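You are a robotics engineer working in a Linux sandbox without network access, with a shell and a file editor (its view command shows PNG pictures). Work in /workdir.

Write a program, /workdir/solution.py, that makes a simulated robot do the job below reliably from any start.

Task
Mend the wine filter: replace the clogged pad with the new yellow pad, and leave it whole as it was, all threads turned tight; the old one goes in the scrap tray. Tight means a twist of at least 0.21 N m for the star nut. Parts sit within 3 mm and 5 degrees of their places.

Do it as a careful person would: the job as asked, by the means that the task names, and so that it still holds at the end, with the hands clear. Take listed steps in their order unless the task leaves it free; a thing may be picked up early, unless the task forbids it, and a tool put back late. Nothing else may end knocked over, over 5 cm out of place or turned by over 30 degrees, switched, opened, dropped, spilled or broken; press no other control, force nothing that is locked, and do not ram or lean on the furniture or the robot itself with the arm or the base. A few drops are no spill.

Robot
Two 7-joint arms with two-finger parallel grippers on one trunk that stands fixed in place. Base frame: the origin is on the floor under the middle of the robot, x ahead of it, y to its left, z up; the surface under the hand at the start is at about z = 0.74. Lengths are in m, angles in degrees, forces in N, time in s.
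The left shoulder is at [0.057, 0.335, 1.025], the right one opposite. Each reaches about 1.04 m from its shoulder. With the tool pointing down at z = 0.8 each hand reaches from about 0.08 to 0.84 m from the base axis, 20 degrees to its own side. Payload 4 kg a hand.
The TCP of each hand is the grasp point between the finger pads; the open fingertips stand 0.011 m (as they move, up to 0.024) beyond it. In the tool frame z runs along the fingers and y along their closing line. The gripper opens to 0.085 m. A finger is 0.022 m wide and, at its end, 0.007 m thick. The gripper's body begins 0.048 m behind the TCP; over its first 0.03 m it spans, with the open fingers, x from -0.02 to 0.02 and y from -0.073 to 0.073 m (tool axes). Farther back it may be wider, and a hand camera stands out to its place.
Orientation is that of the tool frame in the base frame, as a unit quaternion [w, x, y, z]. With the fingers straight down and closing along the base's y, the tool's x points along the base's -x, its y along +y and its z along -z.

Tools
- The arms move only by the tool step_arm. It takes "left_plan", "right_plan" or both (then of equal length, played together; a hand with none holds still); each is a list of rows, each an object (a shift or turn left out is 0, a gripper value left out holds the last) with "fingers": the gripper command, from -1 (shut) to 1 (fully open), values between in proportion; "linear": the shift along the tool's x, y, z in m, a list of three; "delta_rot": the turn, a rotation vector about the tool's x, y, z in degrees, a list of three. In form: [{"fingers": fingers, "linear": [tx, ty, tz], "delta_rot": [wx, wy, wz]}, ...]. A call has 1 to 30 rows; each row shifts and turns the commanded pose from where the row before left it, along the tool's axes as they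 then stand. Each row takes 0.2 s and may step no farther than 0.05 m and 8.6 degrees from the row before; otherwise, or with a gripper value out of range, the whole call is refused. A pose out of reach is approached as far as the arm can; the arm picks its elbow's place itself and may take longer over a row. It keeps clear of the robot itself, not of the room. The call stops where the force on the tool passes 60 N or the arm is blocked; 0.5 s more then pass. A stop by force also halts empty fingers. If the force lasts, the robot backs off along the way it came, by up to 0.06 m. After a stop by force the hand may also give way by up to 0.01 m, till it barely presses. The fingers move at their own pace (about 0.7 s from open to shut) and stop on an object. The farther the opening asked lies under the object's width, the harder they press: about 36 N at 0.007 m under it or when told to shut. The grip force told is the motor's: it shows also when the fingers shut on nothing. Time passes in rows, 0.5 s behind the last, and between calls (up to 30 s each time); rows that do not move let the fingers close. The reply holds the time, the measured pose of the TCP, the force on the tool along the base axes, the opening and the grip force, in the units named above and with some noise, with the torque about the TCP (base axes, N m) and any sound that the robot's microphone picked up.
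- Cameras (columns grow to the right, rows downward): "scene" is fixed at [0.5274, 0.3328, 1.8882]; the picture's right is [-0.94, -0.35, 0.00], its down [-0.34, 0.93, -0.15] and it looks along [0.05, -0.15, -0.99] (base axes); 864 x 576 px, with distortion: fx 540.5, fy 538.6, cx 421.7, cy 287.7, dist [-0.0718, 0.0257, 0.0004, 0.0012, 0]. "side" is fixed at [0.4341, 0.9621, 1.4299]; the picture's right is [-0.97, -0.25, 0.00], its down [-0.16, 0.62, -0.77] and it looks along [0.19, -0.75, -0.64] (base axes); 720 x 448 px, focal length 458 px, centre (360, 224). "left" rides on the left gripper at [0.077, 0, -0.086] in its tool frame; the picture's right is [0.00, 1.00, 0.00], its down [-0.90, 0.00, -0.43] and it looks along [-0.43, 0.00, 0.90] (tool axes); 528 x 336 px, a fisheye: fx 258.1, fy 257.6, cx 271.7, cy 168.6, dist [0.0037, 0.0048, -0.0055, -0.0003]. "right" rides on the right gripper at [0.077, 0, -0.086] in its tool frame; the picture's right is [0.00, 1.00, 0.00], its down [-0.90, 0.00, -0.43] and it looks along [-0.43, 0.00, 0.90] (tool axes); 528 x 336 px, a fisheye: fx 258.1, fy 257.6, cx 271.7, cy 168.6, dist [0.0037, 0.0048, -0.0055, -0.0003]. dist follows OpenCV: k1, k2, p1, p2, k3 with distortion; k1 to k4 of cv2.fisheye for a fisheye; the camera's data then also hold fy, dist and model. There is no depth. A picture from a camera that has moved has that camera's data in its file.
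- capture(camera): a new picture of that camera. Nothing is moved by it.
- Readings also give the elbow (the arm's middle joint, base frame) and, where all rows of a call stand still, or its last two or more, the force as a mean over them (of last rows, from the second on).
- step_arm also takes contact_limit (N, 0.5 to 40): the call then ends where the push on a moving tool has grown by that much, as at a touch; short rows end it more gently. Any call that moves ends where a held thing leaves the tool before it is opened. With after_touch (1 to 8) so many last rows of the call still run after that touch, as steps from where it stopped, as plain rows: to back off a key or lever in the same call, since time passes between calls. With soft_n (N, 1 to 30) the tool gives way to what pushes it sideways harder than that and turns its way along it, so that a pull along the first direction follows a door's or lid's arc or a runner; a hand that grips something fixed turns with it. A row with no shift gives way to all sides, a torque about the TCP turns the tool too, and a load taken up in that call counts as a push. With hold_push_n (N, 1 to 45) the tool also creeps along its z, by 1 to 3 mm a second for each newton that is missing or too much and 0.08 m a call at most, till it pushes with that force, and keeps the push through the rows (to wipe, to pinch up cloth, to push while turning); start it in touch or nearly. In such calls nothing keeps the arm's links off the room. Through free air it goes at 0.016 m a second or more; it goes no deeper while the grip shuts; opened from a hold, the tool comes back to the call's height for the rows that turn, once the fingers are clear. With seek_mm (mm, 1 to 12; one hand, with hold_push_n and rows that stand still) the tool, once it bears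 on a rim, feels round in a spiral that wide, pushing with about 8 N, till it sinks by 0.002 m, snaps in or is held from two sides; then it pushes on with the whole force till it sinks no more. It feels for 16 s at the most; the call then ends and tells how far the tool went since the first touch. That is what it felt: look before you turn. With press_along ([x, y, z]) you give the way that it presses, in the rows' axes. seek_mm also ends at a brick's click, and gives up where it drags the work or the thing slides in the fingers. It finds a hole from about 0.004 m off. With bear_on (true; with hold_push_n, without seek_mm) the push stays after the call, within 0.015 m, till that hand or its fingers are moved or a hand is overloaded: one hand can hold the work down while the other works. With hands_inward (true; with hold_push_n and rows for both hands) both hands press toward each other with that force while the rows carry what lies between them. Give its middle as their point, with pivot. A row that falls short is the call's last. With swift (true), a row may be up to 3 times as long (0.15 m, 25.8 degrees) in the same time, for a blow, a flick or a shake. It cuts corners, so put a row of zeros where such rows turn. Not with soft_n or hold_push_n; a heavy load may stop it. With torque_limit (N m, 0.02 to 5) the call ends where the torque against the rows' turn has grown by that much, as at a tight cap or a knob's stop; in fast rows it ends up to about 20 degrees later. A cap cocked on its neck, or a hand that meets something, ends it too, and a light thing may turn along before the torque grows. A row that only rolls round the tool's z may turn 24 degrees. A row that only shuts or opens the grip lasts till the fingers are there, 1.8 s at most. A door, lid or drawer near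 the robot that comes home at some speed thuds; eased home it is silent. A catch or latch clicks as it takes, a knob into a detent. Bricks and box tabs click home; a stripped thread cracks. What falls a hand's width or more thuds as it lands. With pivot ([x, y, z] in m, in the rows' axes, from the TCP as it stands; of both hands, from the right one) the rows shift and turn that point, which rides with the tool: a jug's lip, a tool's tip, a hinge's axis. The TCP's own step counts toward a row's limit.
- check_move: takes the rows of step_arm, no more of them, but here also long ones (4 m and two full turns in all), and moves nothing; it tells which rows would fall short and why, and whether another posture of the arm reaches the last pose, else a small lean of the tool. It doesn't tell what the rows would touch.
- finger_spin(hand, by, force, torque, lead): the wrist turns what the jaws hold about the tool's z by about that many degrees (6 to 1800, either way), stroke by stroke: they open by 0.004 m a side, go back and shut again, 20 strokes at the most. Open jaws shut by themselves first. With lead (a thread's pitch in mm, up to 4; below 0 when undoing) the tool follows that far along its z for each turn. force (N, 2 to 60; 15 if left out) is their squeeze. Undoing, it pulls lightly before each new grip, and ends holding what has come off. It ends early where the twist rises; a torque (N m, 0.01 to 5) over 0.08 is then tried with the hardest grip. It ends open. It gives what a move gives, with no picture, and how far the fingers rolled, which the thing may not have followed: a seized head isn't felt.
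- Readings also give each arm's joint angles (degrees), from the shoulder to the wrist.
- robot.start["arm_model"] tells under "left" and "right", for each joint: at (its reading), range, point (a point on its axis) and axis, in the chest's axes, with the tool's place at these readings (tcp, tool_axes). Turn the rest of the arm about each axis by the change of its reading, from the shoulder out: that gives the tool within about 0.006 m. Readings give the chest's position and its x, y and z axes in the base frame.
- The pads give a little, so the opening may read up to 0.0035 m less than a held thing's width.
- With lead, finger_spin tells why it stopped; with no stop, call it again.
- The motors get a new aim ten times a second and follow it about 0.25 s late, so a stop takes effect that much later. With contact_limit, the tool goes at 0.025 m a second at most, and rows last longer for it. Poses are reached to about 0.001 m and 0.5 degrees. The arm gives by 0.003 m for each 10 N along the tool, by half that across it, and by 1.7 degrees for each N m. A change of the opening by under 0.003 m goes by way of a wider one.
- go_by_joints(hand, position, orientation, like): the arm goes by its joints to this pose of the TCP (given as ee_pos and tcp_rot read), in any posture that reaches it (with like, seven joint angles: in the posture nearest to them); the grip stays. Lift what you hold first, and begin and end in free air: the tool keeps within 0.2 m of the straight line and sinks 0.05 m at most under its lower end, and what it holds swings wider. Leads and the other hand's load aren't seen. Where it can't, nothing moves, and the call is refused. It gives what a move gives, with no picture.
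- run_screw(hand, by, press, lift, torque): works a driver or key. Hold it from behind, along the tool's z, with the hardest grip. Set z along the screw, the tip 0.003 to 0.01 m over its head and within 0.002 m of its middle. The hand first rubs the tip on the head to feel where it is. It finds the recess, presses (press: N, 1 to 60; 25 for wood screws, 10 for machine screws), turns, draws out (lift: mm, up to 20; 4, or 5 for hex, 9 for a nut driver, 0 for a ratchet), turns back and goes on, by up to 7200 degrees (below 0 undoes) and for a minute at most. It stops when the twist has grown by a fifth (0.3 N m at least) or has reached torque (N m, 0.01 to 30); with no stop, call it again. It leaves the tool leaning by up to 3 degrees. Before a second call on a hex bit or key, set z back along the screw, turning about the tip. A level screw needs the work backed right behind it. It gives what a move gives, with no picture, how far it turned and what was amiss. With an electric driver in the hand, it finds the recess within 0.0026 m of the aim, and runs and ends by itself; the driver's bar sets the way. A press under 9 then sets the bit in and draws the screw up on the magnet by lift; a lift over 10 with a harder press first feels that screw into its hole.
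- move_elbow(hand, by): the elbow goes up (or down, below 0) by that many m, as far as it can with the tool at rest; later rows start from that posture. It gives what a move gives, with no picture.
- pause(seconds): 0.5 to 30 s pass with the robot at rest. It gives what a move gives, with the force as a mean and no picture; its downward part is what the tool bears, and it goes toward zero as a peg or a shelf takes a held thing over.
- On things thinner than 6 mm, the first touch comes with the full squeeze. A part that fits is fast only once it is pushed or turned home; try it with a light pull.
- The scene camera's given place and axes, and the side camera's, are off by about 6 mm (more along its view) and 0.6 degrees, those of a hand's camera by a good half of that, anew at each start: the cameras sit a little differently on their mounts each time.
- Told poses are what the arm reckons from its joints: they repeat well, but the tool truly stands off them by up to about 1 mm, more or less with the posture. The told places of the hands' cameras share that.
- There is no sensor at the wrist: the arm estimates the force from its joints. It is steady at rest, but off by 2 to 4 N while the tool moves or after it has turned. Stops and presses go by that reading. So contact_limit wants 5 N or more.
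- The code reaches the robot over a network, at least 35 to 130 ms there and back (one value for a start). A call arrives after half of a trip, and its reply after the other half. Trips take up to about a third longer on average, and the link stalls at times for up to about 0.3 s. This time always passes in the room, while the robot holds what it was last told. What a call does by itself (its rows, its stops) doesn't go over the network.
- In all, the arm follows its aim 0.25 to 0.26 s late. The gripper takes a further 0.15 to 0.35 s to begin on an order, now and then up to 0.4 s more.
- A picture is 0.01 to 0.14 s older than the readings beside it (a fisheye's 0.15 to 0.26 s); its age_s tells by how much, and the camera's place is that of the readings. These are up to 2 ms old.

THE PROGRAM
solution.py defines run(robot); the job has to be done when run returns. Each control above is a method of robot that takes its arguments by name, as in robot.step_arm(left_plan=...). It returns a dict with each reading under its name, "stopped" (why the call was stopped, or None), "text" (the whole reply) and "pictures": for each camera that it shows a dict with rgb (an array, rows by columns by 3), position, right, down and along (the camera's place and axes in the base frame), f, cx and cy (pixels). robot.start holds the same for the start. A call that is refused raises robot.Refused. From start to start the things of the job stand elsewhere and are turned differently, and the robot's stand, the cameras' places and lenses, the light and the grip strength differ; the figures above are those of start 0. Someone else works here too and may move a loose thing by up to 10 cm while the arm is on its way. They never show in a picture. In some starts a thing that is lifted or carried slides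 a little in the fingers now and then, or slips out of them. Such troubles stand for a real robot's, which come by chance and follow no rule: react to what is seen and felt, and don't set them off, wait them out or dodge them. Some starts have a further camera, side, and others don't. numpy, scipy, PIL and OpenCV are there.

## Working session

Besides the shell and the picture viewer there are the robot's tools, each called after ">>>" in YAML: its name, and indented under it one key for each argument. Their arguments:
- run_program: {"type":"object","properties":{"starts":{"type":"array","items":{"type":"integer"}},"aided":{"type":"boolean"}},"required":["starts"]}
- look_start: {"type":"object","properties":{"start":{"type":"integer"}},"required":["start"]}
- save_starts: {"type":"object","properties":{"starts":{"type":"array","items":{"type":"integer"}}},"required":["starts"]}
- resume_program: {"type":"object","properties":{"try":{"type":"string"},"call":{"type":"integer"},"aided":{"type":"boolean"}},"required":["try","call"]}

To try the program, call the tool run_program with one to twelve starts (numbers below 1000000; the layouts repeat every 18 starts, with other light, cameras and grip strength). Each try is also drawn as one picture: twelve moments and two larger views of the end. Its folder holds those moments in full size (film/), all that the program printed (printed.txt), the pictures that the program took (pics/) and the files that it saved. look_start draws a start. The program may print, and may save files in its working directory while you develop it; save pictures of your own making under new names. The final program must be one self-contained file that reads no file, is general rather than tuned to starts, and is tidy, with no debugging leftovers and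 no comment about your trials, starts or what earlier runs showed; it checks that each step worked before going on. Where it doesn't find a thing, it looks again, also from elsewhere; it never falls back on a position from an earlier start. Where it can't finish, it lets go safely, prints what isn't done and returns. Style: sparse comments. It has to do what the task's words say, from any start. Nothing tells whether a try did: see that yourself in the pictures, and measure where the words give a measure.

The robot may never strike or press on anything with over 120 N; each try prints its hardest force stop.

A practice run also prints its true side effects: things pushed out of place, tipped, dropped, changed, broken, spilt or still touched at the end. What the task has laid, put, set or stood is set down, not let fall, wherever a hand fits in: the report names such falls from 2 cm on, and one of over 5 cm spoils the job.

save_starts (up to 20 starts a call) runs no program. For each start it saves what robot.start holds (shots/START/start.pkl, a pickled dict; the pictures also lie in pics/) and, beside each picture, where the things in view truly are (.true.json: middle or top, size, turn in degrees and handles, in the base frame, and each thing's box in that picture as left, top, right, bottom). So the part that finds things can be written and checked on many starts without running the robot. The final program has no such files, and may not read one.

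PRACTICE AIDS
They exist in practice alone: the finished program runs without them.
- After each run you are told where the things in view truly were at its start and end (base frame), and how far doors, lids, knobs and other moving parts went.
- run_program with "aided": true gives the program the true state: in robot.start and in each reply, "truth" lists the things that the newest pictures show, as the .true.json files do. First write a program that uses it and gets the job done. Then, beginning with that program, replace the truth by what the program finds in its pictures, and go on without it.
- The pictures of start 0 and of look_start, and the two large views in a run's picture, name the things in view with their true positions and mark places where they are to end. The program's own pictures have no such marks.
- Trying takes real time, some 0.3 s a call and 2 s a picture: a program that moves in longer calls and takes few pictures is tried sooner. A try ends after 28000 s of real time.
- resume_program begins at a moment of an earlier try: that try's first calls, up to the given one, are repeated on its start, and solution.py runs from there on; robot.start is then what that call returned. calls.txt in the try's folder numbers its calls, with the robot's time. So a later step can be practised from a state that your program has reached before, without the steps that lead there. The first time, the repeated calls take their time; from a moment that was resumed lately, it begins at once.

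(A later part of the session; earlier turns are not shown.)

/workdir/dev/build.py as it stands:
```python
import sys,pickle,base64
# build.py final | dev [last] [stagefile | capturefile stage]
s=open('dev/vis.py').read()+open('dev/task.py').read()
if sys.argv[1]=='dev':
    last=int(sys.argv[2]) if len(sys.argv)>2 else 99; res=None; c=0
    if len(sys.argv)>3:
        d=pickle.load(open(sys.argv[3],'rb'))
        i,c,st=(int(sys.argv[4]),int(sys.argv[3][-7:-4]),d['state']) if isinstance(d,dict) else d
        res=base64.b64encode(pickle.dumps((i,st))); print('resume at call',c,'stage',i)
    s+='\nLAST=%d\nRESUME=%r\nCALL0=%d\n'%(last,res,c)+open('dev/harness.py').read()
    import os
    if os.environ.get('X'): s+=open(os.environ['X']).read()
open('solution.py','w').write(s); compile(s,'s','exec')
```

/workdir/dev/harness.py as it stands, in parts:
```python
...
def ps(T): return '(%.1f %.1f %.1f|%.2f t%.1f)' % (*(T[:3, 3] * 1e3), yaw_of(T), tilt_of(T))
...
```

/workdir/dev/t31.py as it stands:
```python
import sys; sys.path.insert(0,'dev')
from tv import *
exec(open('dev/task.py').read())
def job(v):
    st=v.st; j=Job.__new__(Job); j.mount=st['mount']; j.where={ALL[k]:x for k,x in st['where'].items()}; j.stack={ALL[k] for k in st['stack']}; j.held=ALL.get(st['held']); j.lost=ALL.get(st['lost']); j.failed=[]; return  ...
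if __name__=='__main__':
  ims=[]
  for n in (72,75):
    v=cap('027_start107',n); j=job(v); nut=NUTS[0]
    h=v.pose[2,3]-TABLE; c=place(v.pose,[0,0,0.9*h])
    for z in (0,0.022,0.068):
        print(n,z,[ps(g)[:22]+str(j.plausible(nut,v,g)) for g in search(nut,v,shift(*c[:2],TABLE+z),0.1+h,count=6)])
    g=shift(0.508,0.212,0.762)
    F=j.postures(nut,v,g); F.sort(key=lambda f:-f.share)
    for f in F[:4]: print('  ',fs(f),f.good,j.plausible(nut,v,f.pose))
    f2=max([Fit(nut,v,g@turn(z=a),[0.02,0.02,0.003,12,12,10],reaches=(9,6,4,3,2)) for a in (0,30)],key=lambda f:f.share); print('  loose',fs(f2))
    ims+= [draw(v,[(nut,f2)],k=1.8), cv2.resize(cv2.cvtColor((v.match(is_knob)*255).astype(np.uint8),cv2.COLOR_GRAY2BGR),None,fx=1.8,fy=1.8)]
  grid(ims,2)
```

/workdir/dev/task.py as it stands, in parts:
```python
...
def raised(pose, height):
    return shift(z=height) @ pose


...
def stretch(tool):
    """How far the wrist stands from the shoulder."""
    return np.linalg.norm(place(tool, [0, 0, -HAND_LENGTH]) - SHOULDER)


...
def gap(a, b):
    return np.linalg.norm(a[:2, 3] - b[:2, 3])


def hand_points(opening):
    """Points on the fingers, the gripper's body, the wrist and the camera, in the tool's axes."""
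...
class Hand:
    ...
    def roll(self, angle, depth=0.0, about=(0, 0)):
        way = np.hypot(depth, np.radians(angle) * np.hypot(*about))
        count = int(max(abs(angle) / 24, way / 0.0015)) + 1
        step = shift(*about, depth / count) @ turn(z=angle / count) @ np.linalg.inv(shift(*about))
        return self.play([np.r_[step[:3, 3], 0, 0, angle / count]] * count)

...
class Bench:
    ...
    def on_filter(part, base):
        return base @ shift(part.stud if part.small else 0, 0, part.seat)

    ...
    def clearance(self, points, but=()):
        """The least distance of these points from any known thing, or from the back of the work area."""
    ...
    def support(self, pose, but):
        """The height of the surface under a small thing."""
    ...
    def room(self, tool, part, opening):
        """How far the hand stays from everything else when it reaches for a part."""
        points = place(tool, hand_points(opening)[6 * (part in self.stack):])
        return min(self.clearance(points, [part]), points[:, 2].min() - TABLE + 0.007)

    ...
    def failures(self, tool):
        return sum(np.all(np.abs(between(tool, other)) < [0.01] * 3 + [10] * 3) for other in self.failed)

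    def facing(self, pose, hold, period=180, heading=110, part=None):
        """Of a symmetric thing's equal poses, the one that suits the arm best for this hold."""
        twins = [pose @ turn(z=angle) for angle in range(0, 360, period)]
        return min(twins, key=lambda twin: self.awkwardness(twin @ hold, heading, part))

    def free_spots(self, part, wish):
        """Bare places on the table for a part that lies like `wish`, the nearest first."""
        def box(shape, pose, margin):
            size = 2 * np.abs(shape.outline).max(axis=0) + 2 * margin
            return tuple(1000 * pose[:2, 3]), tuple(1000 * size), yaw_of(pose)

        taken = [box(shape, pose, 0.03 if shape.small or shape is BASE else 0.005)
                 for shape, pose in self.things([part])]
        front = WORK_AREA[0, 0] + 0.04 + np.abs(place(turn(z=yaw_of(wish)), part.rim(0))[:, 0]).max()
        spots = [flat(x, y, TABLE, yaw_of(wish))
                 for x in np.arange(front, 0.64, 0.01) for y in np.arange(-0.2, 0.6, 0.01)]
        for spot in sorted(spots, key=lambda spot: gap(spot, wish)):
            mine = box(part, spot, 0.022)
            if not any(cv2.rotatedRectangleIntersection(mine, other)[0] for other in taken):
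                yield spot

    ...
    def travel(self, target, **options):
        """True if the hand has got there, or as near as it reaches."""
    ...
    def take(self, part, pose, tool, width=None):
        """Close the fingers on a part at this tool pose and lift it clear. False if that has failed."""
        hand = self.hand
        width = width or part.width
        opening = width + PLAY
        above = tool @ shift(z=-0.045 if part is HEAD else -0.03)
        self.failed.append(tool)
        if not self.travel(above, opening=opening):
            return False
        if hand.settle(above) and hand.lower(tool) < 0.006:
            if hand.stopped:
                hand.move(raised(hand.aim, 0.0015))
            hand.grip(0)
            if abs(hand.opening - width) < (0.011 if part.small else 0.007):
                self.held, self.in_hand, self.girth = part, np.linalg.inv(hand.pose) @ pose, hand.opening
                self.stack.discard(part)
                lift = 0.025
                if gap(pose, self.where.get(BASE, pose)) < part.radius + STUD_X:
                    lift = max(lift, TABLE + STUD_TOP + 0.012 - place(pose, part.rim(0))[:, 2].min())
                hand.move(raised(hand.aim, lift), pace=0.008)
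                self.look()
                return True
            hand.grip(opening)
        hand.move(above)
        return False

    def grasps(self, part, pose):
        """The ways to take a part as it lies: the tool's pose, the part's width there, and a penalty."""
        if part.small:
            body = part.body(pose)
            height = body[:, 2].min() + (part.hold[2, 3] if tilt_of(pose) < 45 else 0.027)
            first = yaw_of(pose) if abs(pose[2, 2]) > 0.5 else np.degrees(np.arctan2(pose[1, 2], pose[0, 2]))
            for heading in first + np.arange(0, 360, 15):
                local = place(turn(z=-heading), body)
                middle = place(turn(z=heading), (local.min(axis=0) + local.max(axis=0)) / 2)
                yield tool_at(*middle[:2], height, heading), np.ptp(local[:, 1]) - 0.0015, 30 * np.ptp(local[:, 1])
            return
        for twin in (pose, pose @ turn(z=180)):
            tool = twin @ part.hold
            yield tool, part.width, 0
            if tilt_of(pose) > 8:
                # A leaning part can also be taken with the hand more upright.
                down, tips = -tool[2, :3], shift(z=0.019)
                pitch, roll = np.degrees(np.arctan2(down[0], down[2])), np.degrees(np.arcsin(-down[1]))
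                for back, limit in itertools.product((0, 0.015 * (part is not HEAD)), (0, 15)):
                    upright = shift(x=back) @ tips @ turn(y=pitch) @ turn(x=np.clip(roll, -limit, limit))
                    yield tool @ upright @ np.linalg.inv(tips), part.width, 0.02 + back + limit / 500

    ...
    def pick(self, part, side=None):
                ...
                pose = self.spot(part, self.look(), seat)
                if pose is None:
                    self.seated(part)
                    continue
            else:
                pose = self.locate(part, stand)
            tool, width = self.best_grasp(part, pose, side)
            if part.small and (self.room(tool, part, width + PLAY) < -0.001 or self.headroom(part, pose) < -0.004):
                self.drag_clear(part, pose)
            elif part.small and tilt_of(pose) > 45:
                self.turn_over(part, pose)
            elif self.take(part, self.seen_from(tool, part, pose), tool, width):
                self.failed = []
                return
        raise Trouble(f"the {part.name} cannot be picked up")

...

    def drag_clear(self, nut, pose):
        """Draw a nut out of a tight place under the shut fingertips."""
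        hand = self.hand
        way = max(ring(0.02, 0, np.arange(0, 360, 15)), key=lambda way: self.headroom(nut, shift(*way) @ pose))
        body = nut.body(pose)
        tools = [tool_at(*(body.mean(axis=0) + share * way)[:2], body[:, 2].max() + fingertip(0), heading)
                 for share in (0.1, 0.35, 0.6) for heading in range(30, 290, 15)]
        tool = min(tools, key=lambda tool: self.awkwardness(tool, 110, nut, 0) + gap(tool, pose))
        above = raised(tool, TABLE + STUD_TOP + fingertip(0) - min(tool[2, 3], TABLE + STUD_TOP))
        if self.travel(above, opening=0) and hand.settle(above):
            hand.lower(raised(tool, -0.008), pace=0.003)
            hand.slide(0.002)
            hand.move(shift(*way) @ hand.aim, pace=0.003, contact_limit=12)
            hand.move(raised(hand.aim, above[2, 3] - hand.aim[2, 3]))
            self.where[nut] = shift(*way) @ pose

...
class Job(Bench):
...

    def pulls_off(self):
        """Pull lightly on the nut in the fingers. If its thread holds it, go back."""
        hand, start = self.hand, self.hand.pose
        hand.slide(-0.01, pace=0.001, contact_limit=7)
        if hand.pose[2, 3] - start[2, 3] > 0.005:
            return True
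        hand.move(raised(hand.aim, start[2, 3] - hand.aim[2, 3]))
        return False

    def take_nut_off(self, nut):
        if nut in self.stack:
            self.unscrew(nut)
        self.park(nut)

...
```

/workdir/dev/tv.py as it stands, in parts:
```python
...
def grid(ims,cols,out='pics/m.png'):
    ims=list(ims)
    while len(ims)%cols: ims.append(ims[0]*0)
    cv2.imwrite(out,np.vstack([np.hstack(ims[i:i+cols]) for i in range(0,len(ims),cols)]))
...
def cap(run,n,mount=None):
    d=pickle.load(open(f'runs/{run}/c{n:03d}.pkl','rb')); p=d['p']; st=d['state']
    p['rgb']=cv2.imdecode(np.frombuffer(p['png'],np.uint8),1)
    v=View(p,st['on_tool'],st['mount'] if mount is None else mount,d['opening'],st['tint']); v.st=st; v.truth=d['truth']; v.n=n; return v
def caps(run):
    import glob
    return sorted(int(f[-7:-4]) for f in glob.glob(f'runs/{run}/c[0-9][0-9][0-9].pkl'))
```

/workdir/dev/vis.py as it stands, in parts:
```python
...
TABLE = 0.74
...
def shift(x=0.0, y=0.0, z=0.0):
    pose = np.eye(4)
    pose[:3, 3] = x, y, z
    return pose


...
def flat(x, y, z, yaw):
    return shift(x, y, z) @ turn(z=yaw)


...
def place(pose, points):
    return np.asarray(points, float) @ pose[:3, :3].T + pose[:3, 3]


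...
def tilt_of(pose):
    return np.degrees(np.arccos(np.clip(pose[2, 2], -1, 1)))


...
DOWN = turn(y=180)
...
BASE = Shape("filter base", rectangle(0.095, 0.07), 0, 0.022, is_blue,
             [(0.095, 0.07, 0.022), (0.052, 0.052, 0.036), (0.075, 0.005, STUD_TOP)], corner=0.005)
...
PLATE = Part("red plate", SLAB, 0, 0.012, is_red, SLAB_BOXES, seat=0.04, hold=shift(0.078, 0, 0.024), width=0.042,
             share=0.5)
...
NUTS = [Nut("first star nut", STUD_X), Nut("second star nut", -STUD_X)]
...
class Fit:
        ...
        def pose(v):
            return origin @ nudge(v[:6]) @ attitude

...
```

```bash
cd /workdir && sed -n 133,190p runs/036_start305/log.txt | grep -v "capture$\|rest<look" | cut -c1-210; python3 - <<'E'
import sys; sys.path.insert(0,'dev')
from tv import *
ims=[]
for r,ns in (('036_start71',(478,492,495)),('036_start305',[n for n in caps('036_start305') if 118<n<160][:9])):
    for n in ns:
        v=cap(r,n); im=v.rgb[:,:,::-1].astype(np.uint8).copy(); cv2.putText(im,r[9:]+' '+str(n),(5,20),0,0.7,(0,255,0),2); ims.append(im)
grid(ims,3)
E
```

```text
!!! DROP second star nut (511.1 69.1 842.4|-43.31 t0.3)
  #116 move<travel t274/530 (510.6 68.5 872.1|-43.69 t0.3) j1 67 j7 -124 F[-0.5 -0.2  0.5] T-0.08 w48.4/0  
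  #117 move<travel t276/532 (511.0 69.1 872.1|-43.58 t0.3) j1 67 j7 -124 F[-0.3  0.2  0.5] T0.07 w0.0/35  
  #118 grip<check_grip t276/533 (511.0 69.1 872.0|-43.58 t0.3) j1 67 j7 -124 F[0.3 0.4 0. ] T0.05 w0.0/35  
  #119 move<travel t279/536 (511.5 69.7 992.0|-119.90 t0.1) j1 62 j7 -62 F[1.7 0.6 1.2] T-0.01 w0.0/35  
  #122 move<travel t291/556 (450.5 50.4 991.8|90.16 t0.2) j1 54 j7 66 F[ 1.3 -1.   0.7] T0.09 w0.0/35  
  #125 move<travel t299/570 (580.5 150.6 991.5|180.00 t0.4) j1 42 j7 2 F[ 1.7 -1.5  1.9] T0.09 w0.0/35  
  #128 move<travel t309/586 (430.2 200.4 991.4|179.89 t0.2) j1 60 j7 -0 F[0.7 0.7 1.6] T0.08 w0.0/36  
  #131 move<travel t316/599 (430.4 -100.1 991.2|170.13 t0.0) j1 70 j7 -21 F[3.  1.2 0.5] T0.04 w0.0/35  
  #134 move<travel t322/610 (535.7 -115.3 991.3|170.13 t0.2) j1 53 j7 -22 F[ 1.5 -0.2  0.7] T0.02 w0.0/36  
  #137 move<travel t330/625 (499.4 350.5 991.6|-109.95 t0.4) j1 40 j7 -38 F[ 1.1 -1.   2.2] T0.07 w0.0/36  
  #140 move<travel t337/636 (680.3 300.5 991.5|-179.89 t0.4) j1 17 j7 12 F[ 2.4 -1.1  2.6] T0.05 w0.0/36  
  #143 move<travel t344/647 (600.6 470.5 992.0|-179.77 t0.1) j1 7 j7 33 F[1.1 0.  1.5] T0.15 w0.0/35  
  #146 move<travel t350/657 (430.0 499.9 991.9|-179.77 t0.3) j1 12 j7 43 F[ 0.9 -0.3  0.2] T0.04 w0.0/36  
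    survey second star nut (504.6 65.8 808.0|16.47 t0.0) [([0.397, 0.241, 0.753], -43.0, 0), ([0.511, 0.069, 0.828], 135.0, 0)]
  #149 move<travel t359/680 (505.2 65.1 900.5|76.35 t0.2) j1 40 j7 82 F[ 0.7  0.2 -0.6] T0.02 w0.0/36  
    spot second star nut (513.2 68.8 808.0|5.99 t0.0) n28 sh0.65 exp (504.6 65.8 808.0|16.47 t0.0) [([0.397, 0.241, 0.753], -43.0, 0), ([0.511, 0.069, 0.828], 135.0, 0)]
  #152 move<travel t366/691 (513.4 69.0 871.0|125.90 t0.3) j1 46 j7 41 F[ 2.2  2.  -0.9] T0.11 w42.8/0  
  #153 move<settle t367/692 (513.5 69.1 871.3|125.74 t0.3) j1 46 j7 41 F[1.4 2.3 0.5] T-0.02 w42.8/0  
  #154 move<settle t368/693 (514.0 69.3 869.0|126.25 t0.1) j1 46 j7 41 F[ 1.7 -1.5  2.1] T0.08 w42.8/0  
  #155 move<settle t368/694 (513.4 68.5 868.9|126.25 t0.1) j1 46 j7 40 F[ 2.4 -1.9  3. ] T0.01 w42.8/0  
  #156 move<lower t370/695 (513.0 68.8 839.3|126.25 t0.1) j1 46 j7 41 F[-2.8  2.4 -0.5] T0.09 w42.8/0  
  #157 grip<take t372/700 (511.6 67.9 840.0|126.00 t0.3) j1 46 j7 41 F[-5.5  1.8 -1.3] T0.06 w28.8/43  
  #158 move<take t373/704 (509.9 72.8 848.7|126.25 t1.1) j1 45 j7 42 F[  0.5   5.9 -28.5] T0.00 w28.5/44  
    refit second star nut [-2.05 -1.28 -1.36 -1.06  5.46 -2.7 ] n19 sh0.79  (512.1 71.7 816.3|123.53 t5.0) [([0.397, 0.241, 0.753], -43.0, 0), ([0.509, 0.074, 0.837], 126.0, 3)]
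  #161 move<travel t376/718 (415.9 -21.8 802.5|125.66 t5.2) j1 60 j7 28 F[-0.7  2.8 -1.6] T0.04 w28.8/44  
    refit second star nut [-2.05 -1.28 -1.36 -1.06  5.46 -2.7 ] n9 sh0.38 KEPT (416.4 -20.4 770.6|123.06 t0.2) [([0.397, 0.241, 0.753], -43.0, 0), ([0.414, -0.02, 0.79], 125.0, 3)]
  #164 move<lower t379/725 (415.8 -20.7 769.9|125.75 t5.3) j1 59 j7 29 F[-1.  -0.8  0.8] T0.12 w28.8/44  
  #165 grip<release t380/726 (415.0 -21.6 769.9|125.76 t5.2) j1 59 j7 29 F[-0.3 -0.7  0.7] T0.09 w42.5/0  
  #166 slide<release t382/728 (418.3 -24.9 815.4|125.76 t5.1) j1 60 j7 27 F[-2.1  0.1  0.6] T-0.05 w42.5/0  
STAGE 3 take off the head at call 166
  #167 move<travel t384/731 (551.5 131.8 927.9|166.45 t0.1) j1 44 j7 12 F[ 0.6 -1.2  0.8] T0.03 w42.5/0  
```

View /workdir/pics/m.png

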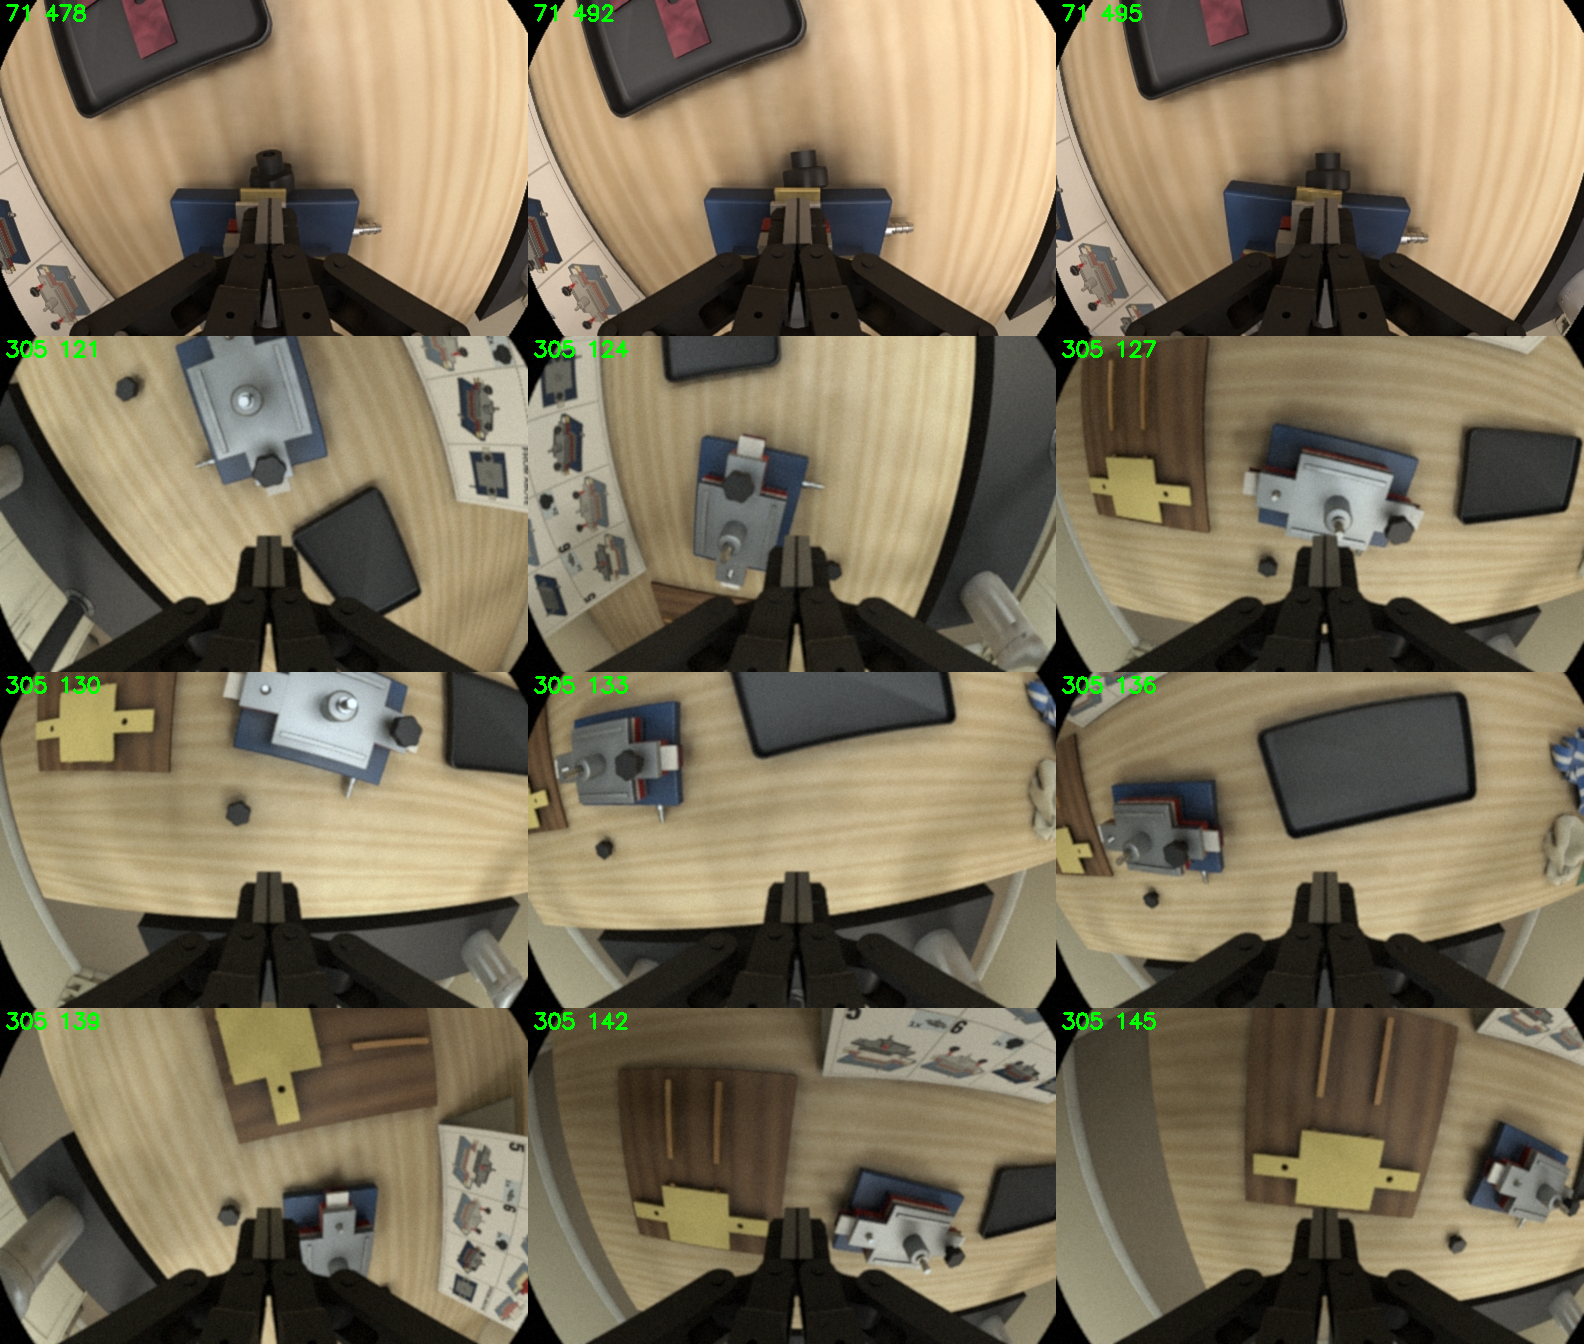

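```bash
cd /workdir && python3 - <<'E'
s=open('dev/task.py').read()
def rep(a,b):
    global s
    assert s.count(a)==1,a
    s=s.replace(a,b)
rep('''        for spot in sorted(spots, key=lambda spot: gap(spot, wish)):
            mine = box(part, spot, 0.022)
''','''        for margin, spot in itertools.product((0.022, 0.008), sorted(spots, key=lambda spot: gap(spot, wish))):
            mine = box(part, spot, margin)
''')
rep('''            if abs(hand.opening - width) < (0.011 if part.small else 0.007):
                self.held, self.in_hand, self.girth = part, np.linalg.inv(hand.pose) @ pose, hand.opening
''','''            in_hand = np.linalg.inv(hand.pose) @ pose
            if abs(hand.opening - width) < (0.011 if part.small else 0.007) and self.comes_free(part, pose):
                self.held, self.in_hand, self.girth = part, in_hand, hand.opening
''')
pulls=s[s.index('    def pulls_off(self):'):s.index('    def take_nut_off')]
rep(pulls,'')
rep('''    def grasps(self, part, pose):
''','''    def comes_free(self, part, pose):
        """A nut that has fallen onto a stud may have caught the thread, so it is turned back and tried first."""
        if part.small and any(gap(pose, self.on_filter(nut, self.where[BASE])) < 0.008 for nut in NUTS):
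            self.hand.roll(-60)
            return self.pulls_off()
        return True

'''+pulls+'''    def grasps(self, part, pose):
''')
rep('''                self.drag_clear(part, pose)
''','''                if not self.pull_by_hub(part, pose):
                    self.drag_clear(part, pose)
''')
rep('''    def drag_clear(self, nut, pose):
''','''    def pull_by_hub(self, nut, pose):
        """Draw a toppled nut out of a tight place by its hub. False if the fingers cannot get at that."""
        hand, yaw = self.hand, np.degrees(np.arctan2(-pose[1, 2], -pose[0, 2]))
        hub = flat(*pose[:2, 3], self.support(pose, NUTS) + 0.026, yaw) @ shift(x=0.005)
        tool = self.facing(hub, DOWN, part=nut) @ DOWN
        if not 45 < tilt_of(pose) < 135 or self.room(tool, nut, 0.03) < 0 or self.failures(tool):
            return False
        self.failed.append(tool)
        above, way = raised(tool, 0.06), shift(*0.03 * hub[:2, 0])
        if self.travel(above, opening=0.03) and hand.settle(above):
            if hand.lower(tool) < 0.004:
                hand.grip(0)
                hand.move(way @ hand.aim, pace=0.003, contact_limit=12)
                hand.grip(0.03)
                self.where[nut] = way @ pose
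            hand.move(raised(hand.aim, 0.06))
        return True

    def drag_clear(self, nut, pose):
''')
open('dev/task.py','w').write(s)
E
cat > dev/t41.py <<'E'
import sys; sys.path.insert(0,'dev')
from t31 import *
class H:
    aim=DOWN
    def settle(s,t): print('settle',ps(t@DOWN)); s.aim=t; return True
    def lower(s,t,**k): print('lower',ps(t@DOWN),j.room(t,nut,0.03)); s.aim=t; return 0
    def move(s,t,**k): print('move',ps(t@DOWN)); s.aim=t
    def grip(s,o): print('grip',o)
for n in (478,495):
    v=cap('036_start71',n); j=job(v); nut=NUTS[1]; p=j.spot(nut,v,j.where[nut]); print(ps(p))
    j.hand=H(); j.travel=lambda t,**k:True; print(j.pull_by_hub(nut,p))
n=caps('036_start74')[-1]; v=cap('036_start74',n); j=job(v); print(n,j.held and j.held.name,{k.name:ps(x) for k,x in j.where.items()})
for k,spot in enumerate(j.free_spots(PLATE,flat(.5,.17,TABLE,90))):
    spot=j.facing(spot,PLATE.hold,180,part=PLATE); tool=spot@PLATE.hold
    if k<10: print(ps(spot),stretch(tool),j.clearance(place(tool,hand_points(0.06)),[PLATE]))
E
python3 dev/t41.py; python3 dev/build.py dev 12 runs/036_start71/c478.pkl 12
```

```text
(496.1 13.9 754.5 | yaw 174.83 rx 30.00 ry 60.00)
settle (495.7 8.9 826.0 | yaw 84.83 rx 0.00 ry -0.00)
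lower (495.7 8.9 766.0 | yaw 84.83 rx 0.00 ry -0.00) 0.006728062014215207
grip 0
move (493.0 -21.0 766.0 | yaw 84.83 rx 0.00 ry -0.00)
grip 0.03
move (493.0 -21.0 826.0 | yaw 84.83 rx 0.00 ry -0.00)
True
(495.7 14.6 748.0 | yaw 137.20 rx 26.95 ry 51.71)
settle (495.1 9.7 826.0 | yaw 83.40 rx 0.00 ry -0.00)
lower (495.1 9.7 766.0 | yaw 83.40 rx 0.00 ry -0.00) 0.006362313009826252
grip 0
move (491.6 -20.1 766.0 | yaw 83.40 rx 0.00 ry -0.00)
grip 0.03
move (491.6 -20.1 826.0 | yaw 83.40 rx 0.00 ry -0.00)
True
296 red plate {'filter base': '(537.3 173.1 740.0 | yaw 125.70 rx 0.00 ry 0.00)', 'scrap tray': '(573.1 -155.7 740.0 | yaw 110.98 rx 0.00 ry 0.00)', 'pad board': '(633.8 487.8 740.0 | yaw 91.28 rx -0.00 ry -0.00)', 'yellow pad': '(558.2 485.6 762.0 | yaw 91.36 rx 0.00 ry -0.00)', 'first star nut': '(435.0 300.0 740.0 | yaw 125.66 rx 0.00 ry -0.00)', 'second star nut': '(306.6 -40.8 740.0 | yaw 87.13 rx 0.00 ry -0.00)', 'filter head': '(400.9 480.5 740.0 | yaw 90.00 rx 0.00 ry -0.00)', 'white pad': '(693.3 489.8 762.0 | yaw 91.28 rx -0.00 ry -0.00)', 'red plate': '(537.3 173.3 780.0 | yaw 125.92 rx 0.00 ry -0.00)'}
(402.0 -190.0 740.0 | yaw 90.00 rx 0.00 ry -0.00) 0.566732961808293 0.023746034733466852
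(392.0 -190.0 740.0 | yaw 90.00 rx 0.00 ry -0.00) 0.5607015694645415 0.028084507409180996
(382.0 -190.0 740.0 | yaw 90.00 rx 0.00 ry -0.00) 0.5547848682146982 0.034466848365197464
(372.0 -190.0 740.0 | yaw 90.00 rx 0.00 ry -0.00) 0.5489865663201606 0.04197078037161733
(402.0 -200.0 740.0 | yaw 90.00 rx 0.00 ry -0.00) 0.5746531562603655 0.025089745816670884
(392.0 -200.0 740.0 | yaw 90.00 rx 0.00 ry -0.00) 0.5687057675107577 0.030351683113158744
(362.0 -190.0 740.0 | yaw 90.00 rx 0.00 ry -0.00) 0.543310454528532 0.042916226229071396
(382.0 -200.0 740.0 | yaw 90.00 rx 0.00 ry -0.00) 0.5628732095241343 0.037246646552648296
(352.0 -190.0 740.0 | yaw 90.00 rx 0.00 ry -0.00) 0.5377604020379336 0.043218200957770084
(372.0 -200.0 740.0 | yaw 90.00 rx 0.00 ry -0.00) 0.5571590885914005 0.04503064934013331
resume at call 478 stage 12
```

>>> resume_program:
  try: "036_start71"
  call: 478
  aided: true

```text
start 71: the program ran to its end; ended at 1259 s after 194 calls; force stops 0; side effects: none; picture: runs/037_start71/film.png
truly, at the start (base frame, m): filter base middle [0.514, 0.14, 0.78], turned -103.0 degrees; yellow pad middle [0.536, 0.455, 0.764], turned -97.0 degrees; red filter plate middle [0.527, 0.137, 0.786], turned -103.0 degrees; white pad middle [0.527, 0.137, 0.794], turned -103.0 degrees; filter head middle [0.527, 0.137, 0.832], turned -103.0 degrees; star nut middle [0.543, 0.205, 0.821], turned -103.0 degrees; star nut middle [0.511, 0.069, 0.821], turned -103.0 degrees; clogged pad middle [0.527, 0.137, 0.778], turned -103.0 degrees; scrap top [0.556, -0.183, 0.744], turned -86.0 degrees; scrap tray middle [0.556, -0.183, 0.751], turned -86.0 degrees
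truly, at the end (base frame, m): filter base middle [0.514, 0.14, 0.78], turned -103.0 degrees; yellow pad middle [0.527, 0.136, 0.778], turned -103.0 degrees; red filter plate middle [0.528, 0.137, 0.786], turned -103.0 degrees; white pad middle [0.528, 0.136, 0.794], turned -103.0 degrees; filter head middle [0.528, 0.135, 0.832], turned -103.0 degrees; star nut middle [0.543, 0.205, 0.821], turned 97.0 degrees; star nut middle [0.511, 0.069, 0.821], turned -125.0 degrees; clogged pad middle [0.558, -0.184, 0.746], turned -86.0 degrees; scrap top [0.557, -0.185, 0.744], turned -86.0 degrees; scrap tray middle [0.557, -0.185, 0.751], turned -86.0 degrees; wine filter leaflet middle [0.84, 0.063, 0.873], turned -88.0 degrees; muslin middle [0.35, -0.583, 0.759], its own corners [[0.255, -0.623, 0.741], [0.298, -0.55, 0.741], [0.403, -0.558, 0.741], [0.344, -0.654, 0.742]], 23% lying open; blue glass cloth middle [0.526, -0.607, 0.76], its own corners [[0.523, -0.61, 0.741], [0.57, -0.49, 0.758], [0.578, -0.535, 0.771], [0.427, -0.663, 0.741]], 22% lying open; pad board middle [0.61, 0.446, 0.751], turned -97.0 degrees
END 2583.7169003486633
```

```bash
cd /workdir && python3 dev/build.py final && awk 'length>120' solution.py; python3 -m py_compile solution.py; grep -n "DEV\|pickle\|open(\|random" solution.py; wc -l solution.py; cp solution.py dev/fallback_038.py; cp dev/task.py dev/task_038.py; cp dev/vis.py dev/vis_038.py
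```

```text
1576 solution.py
```

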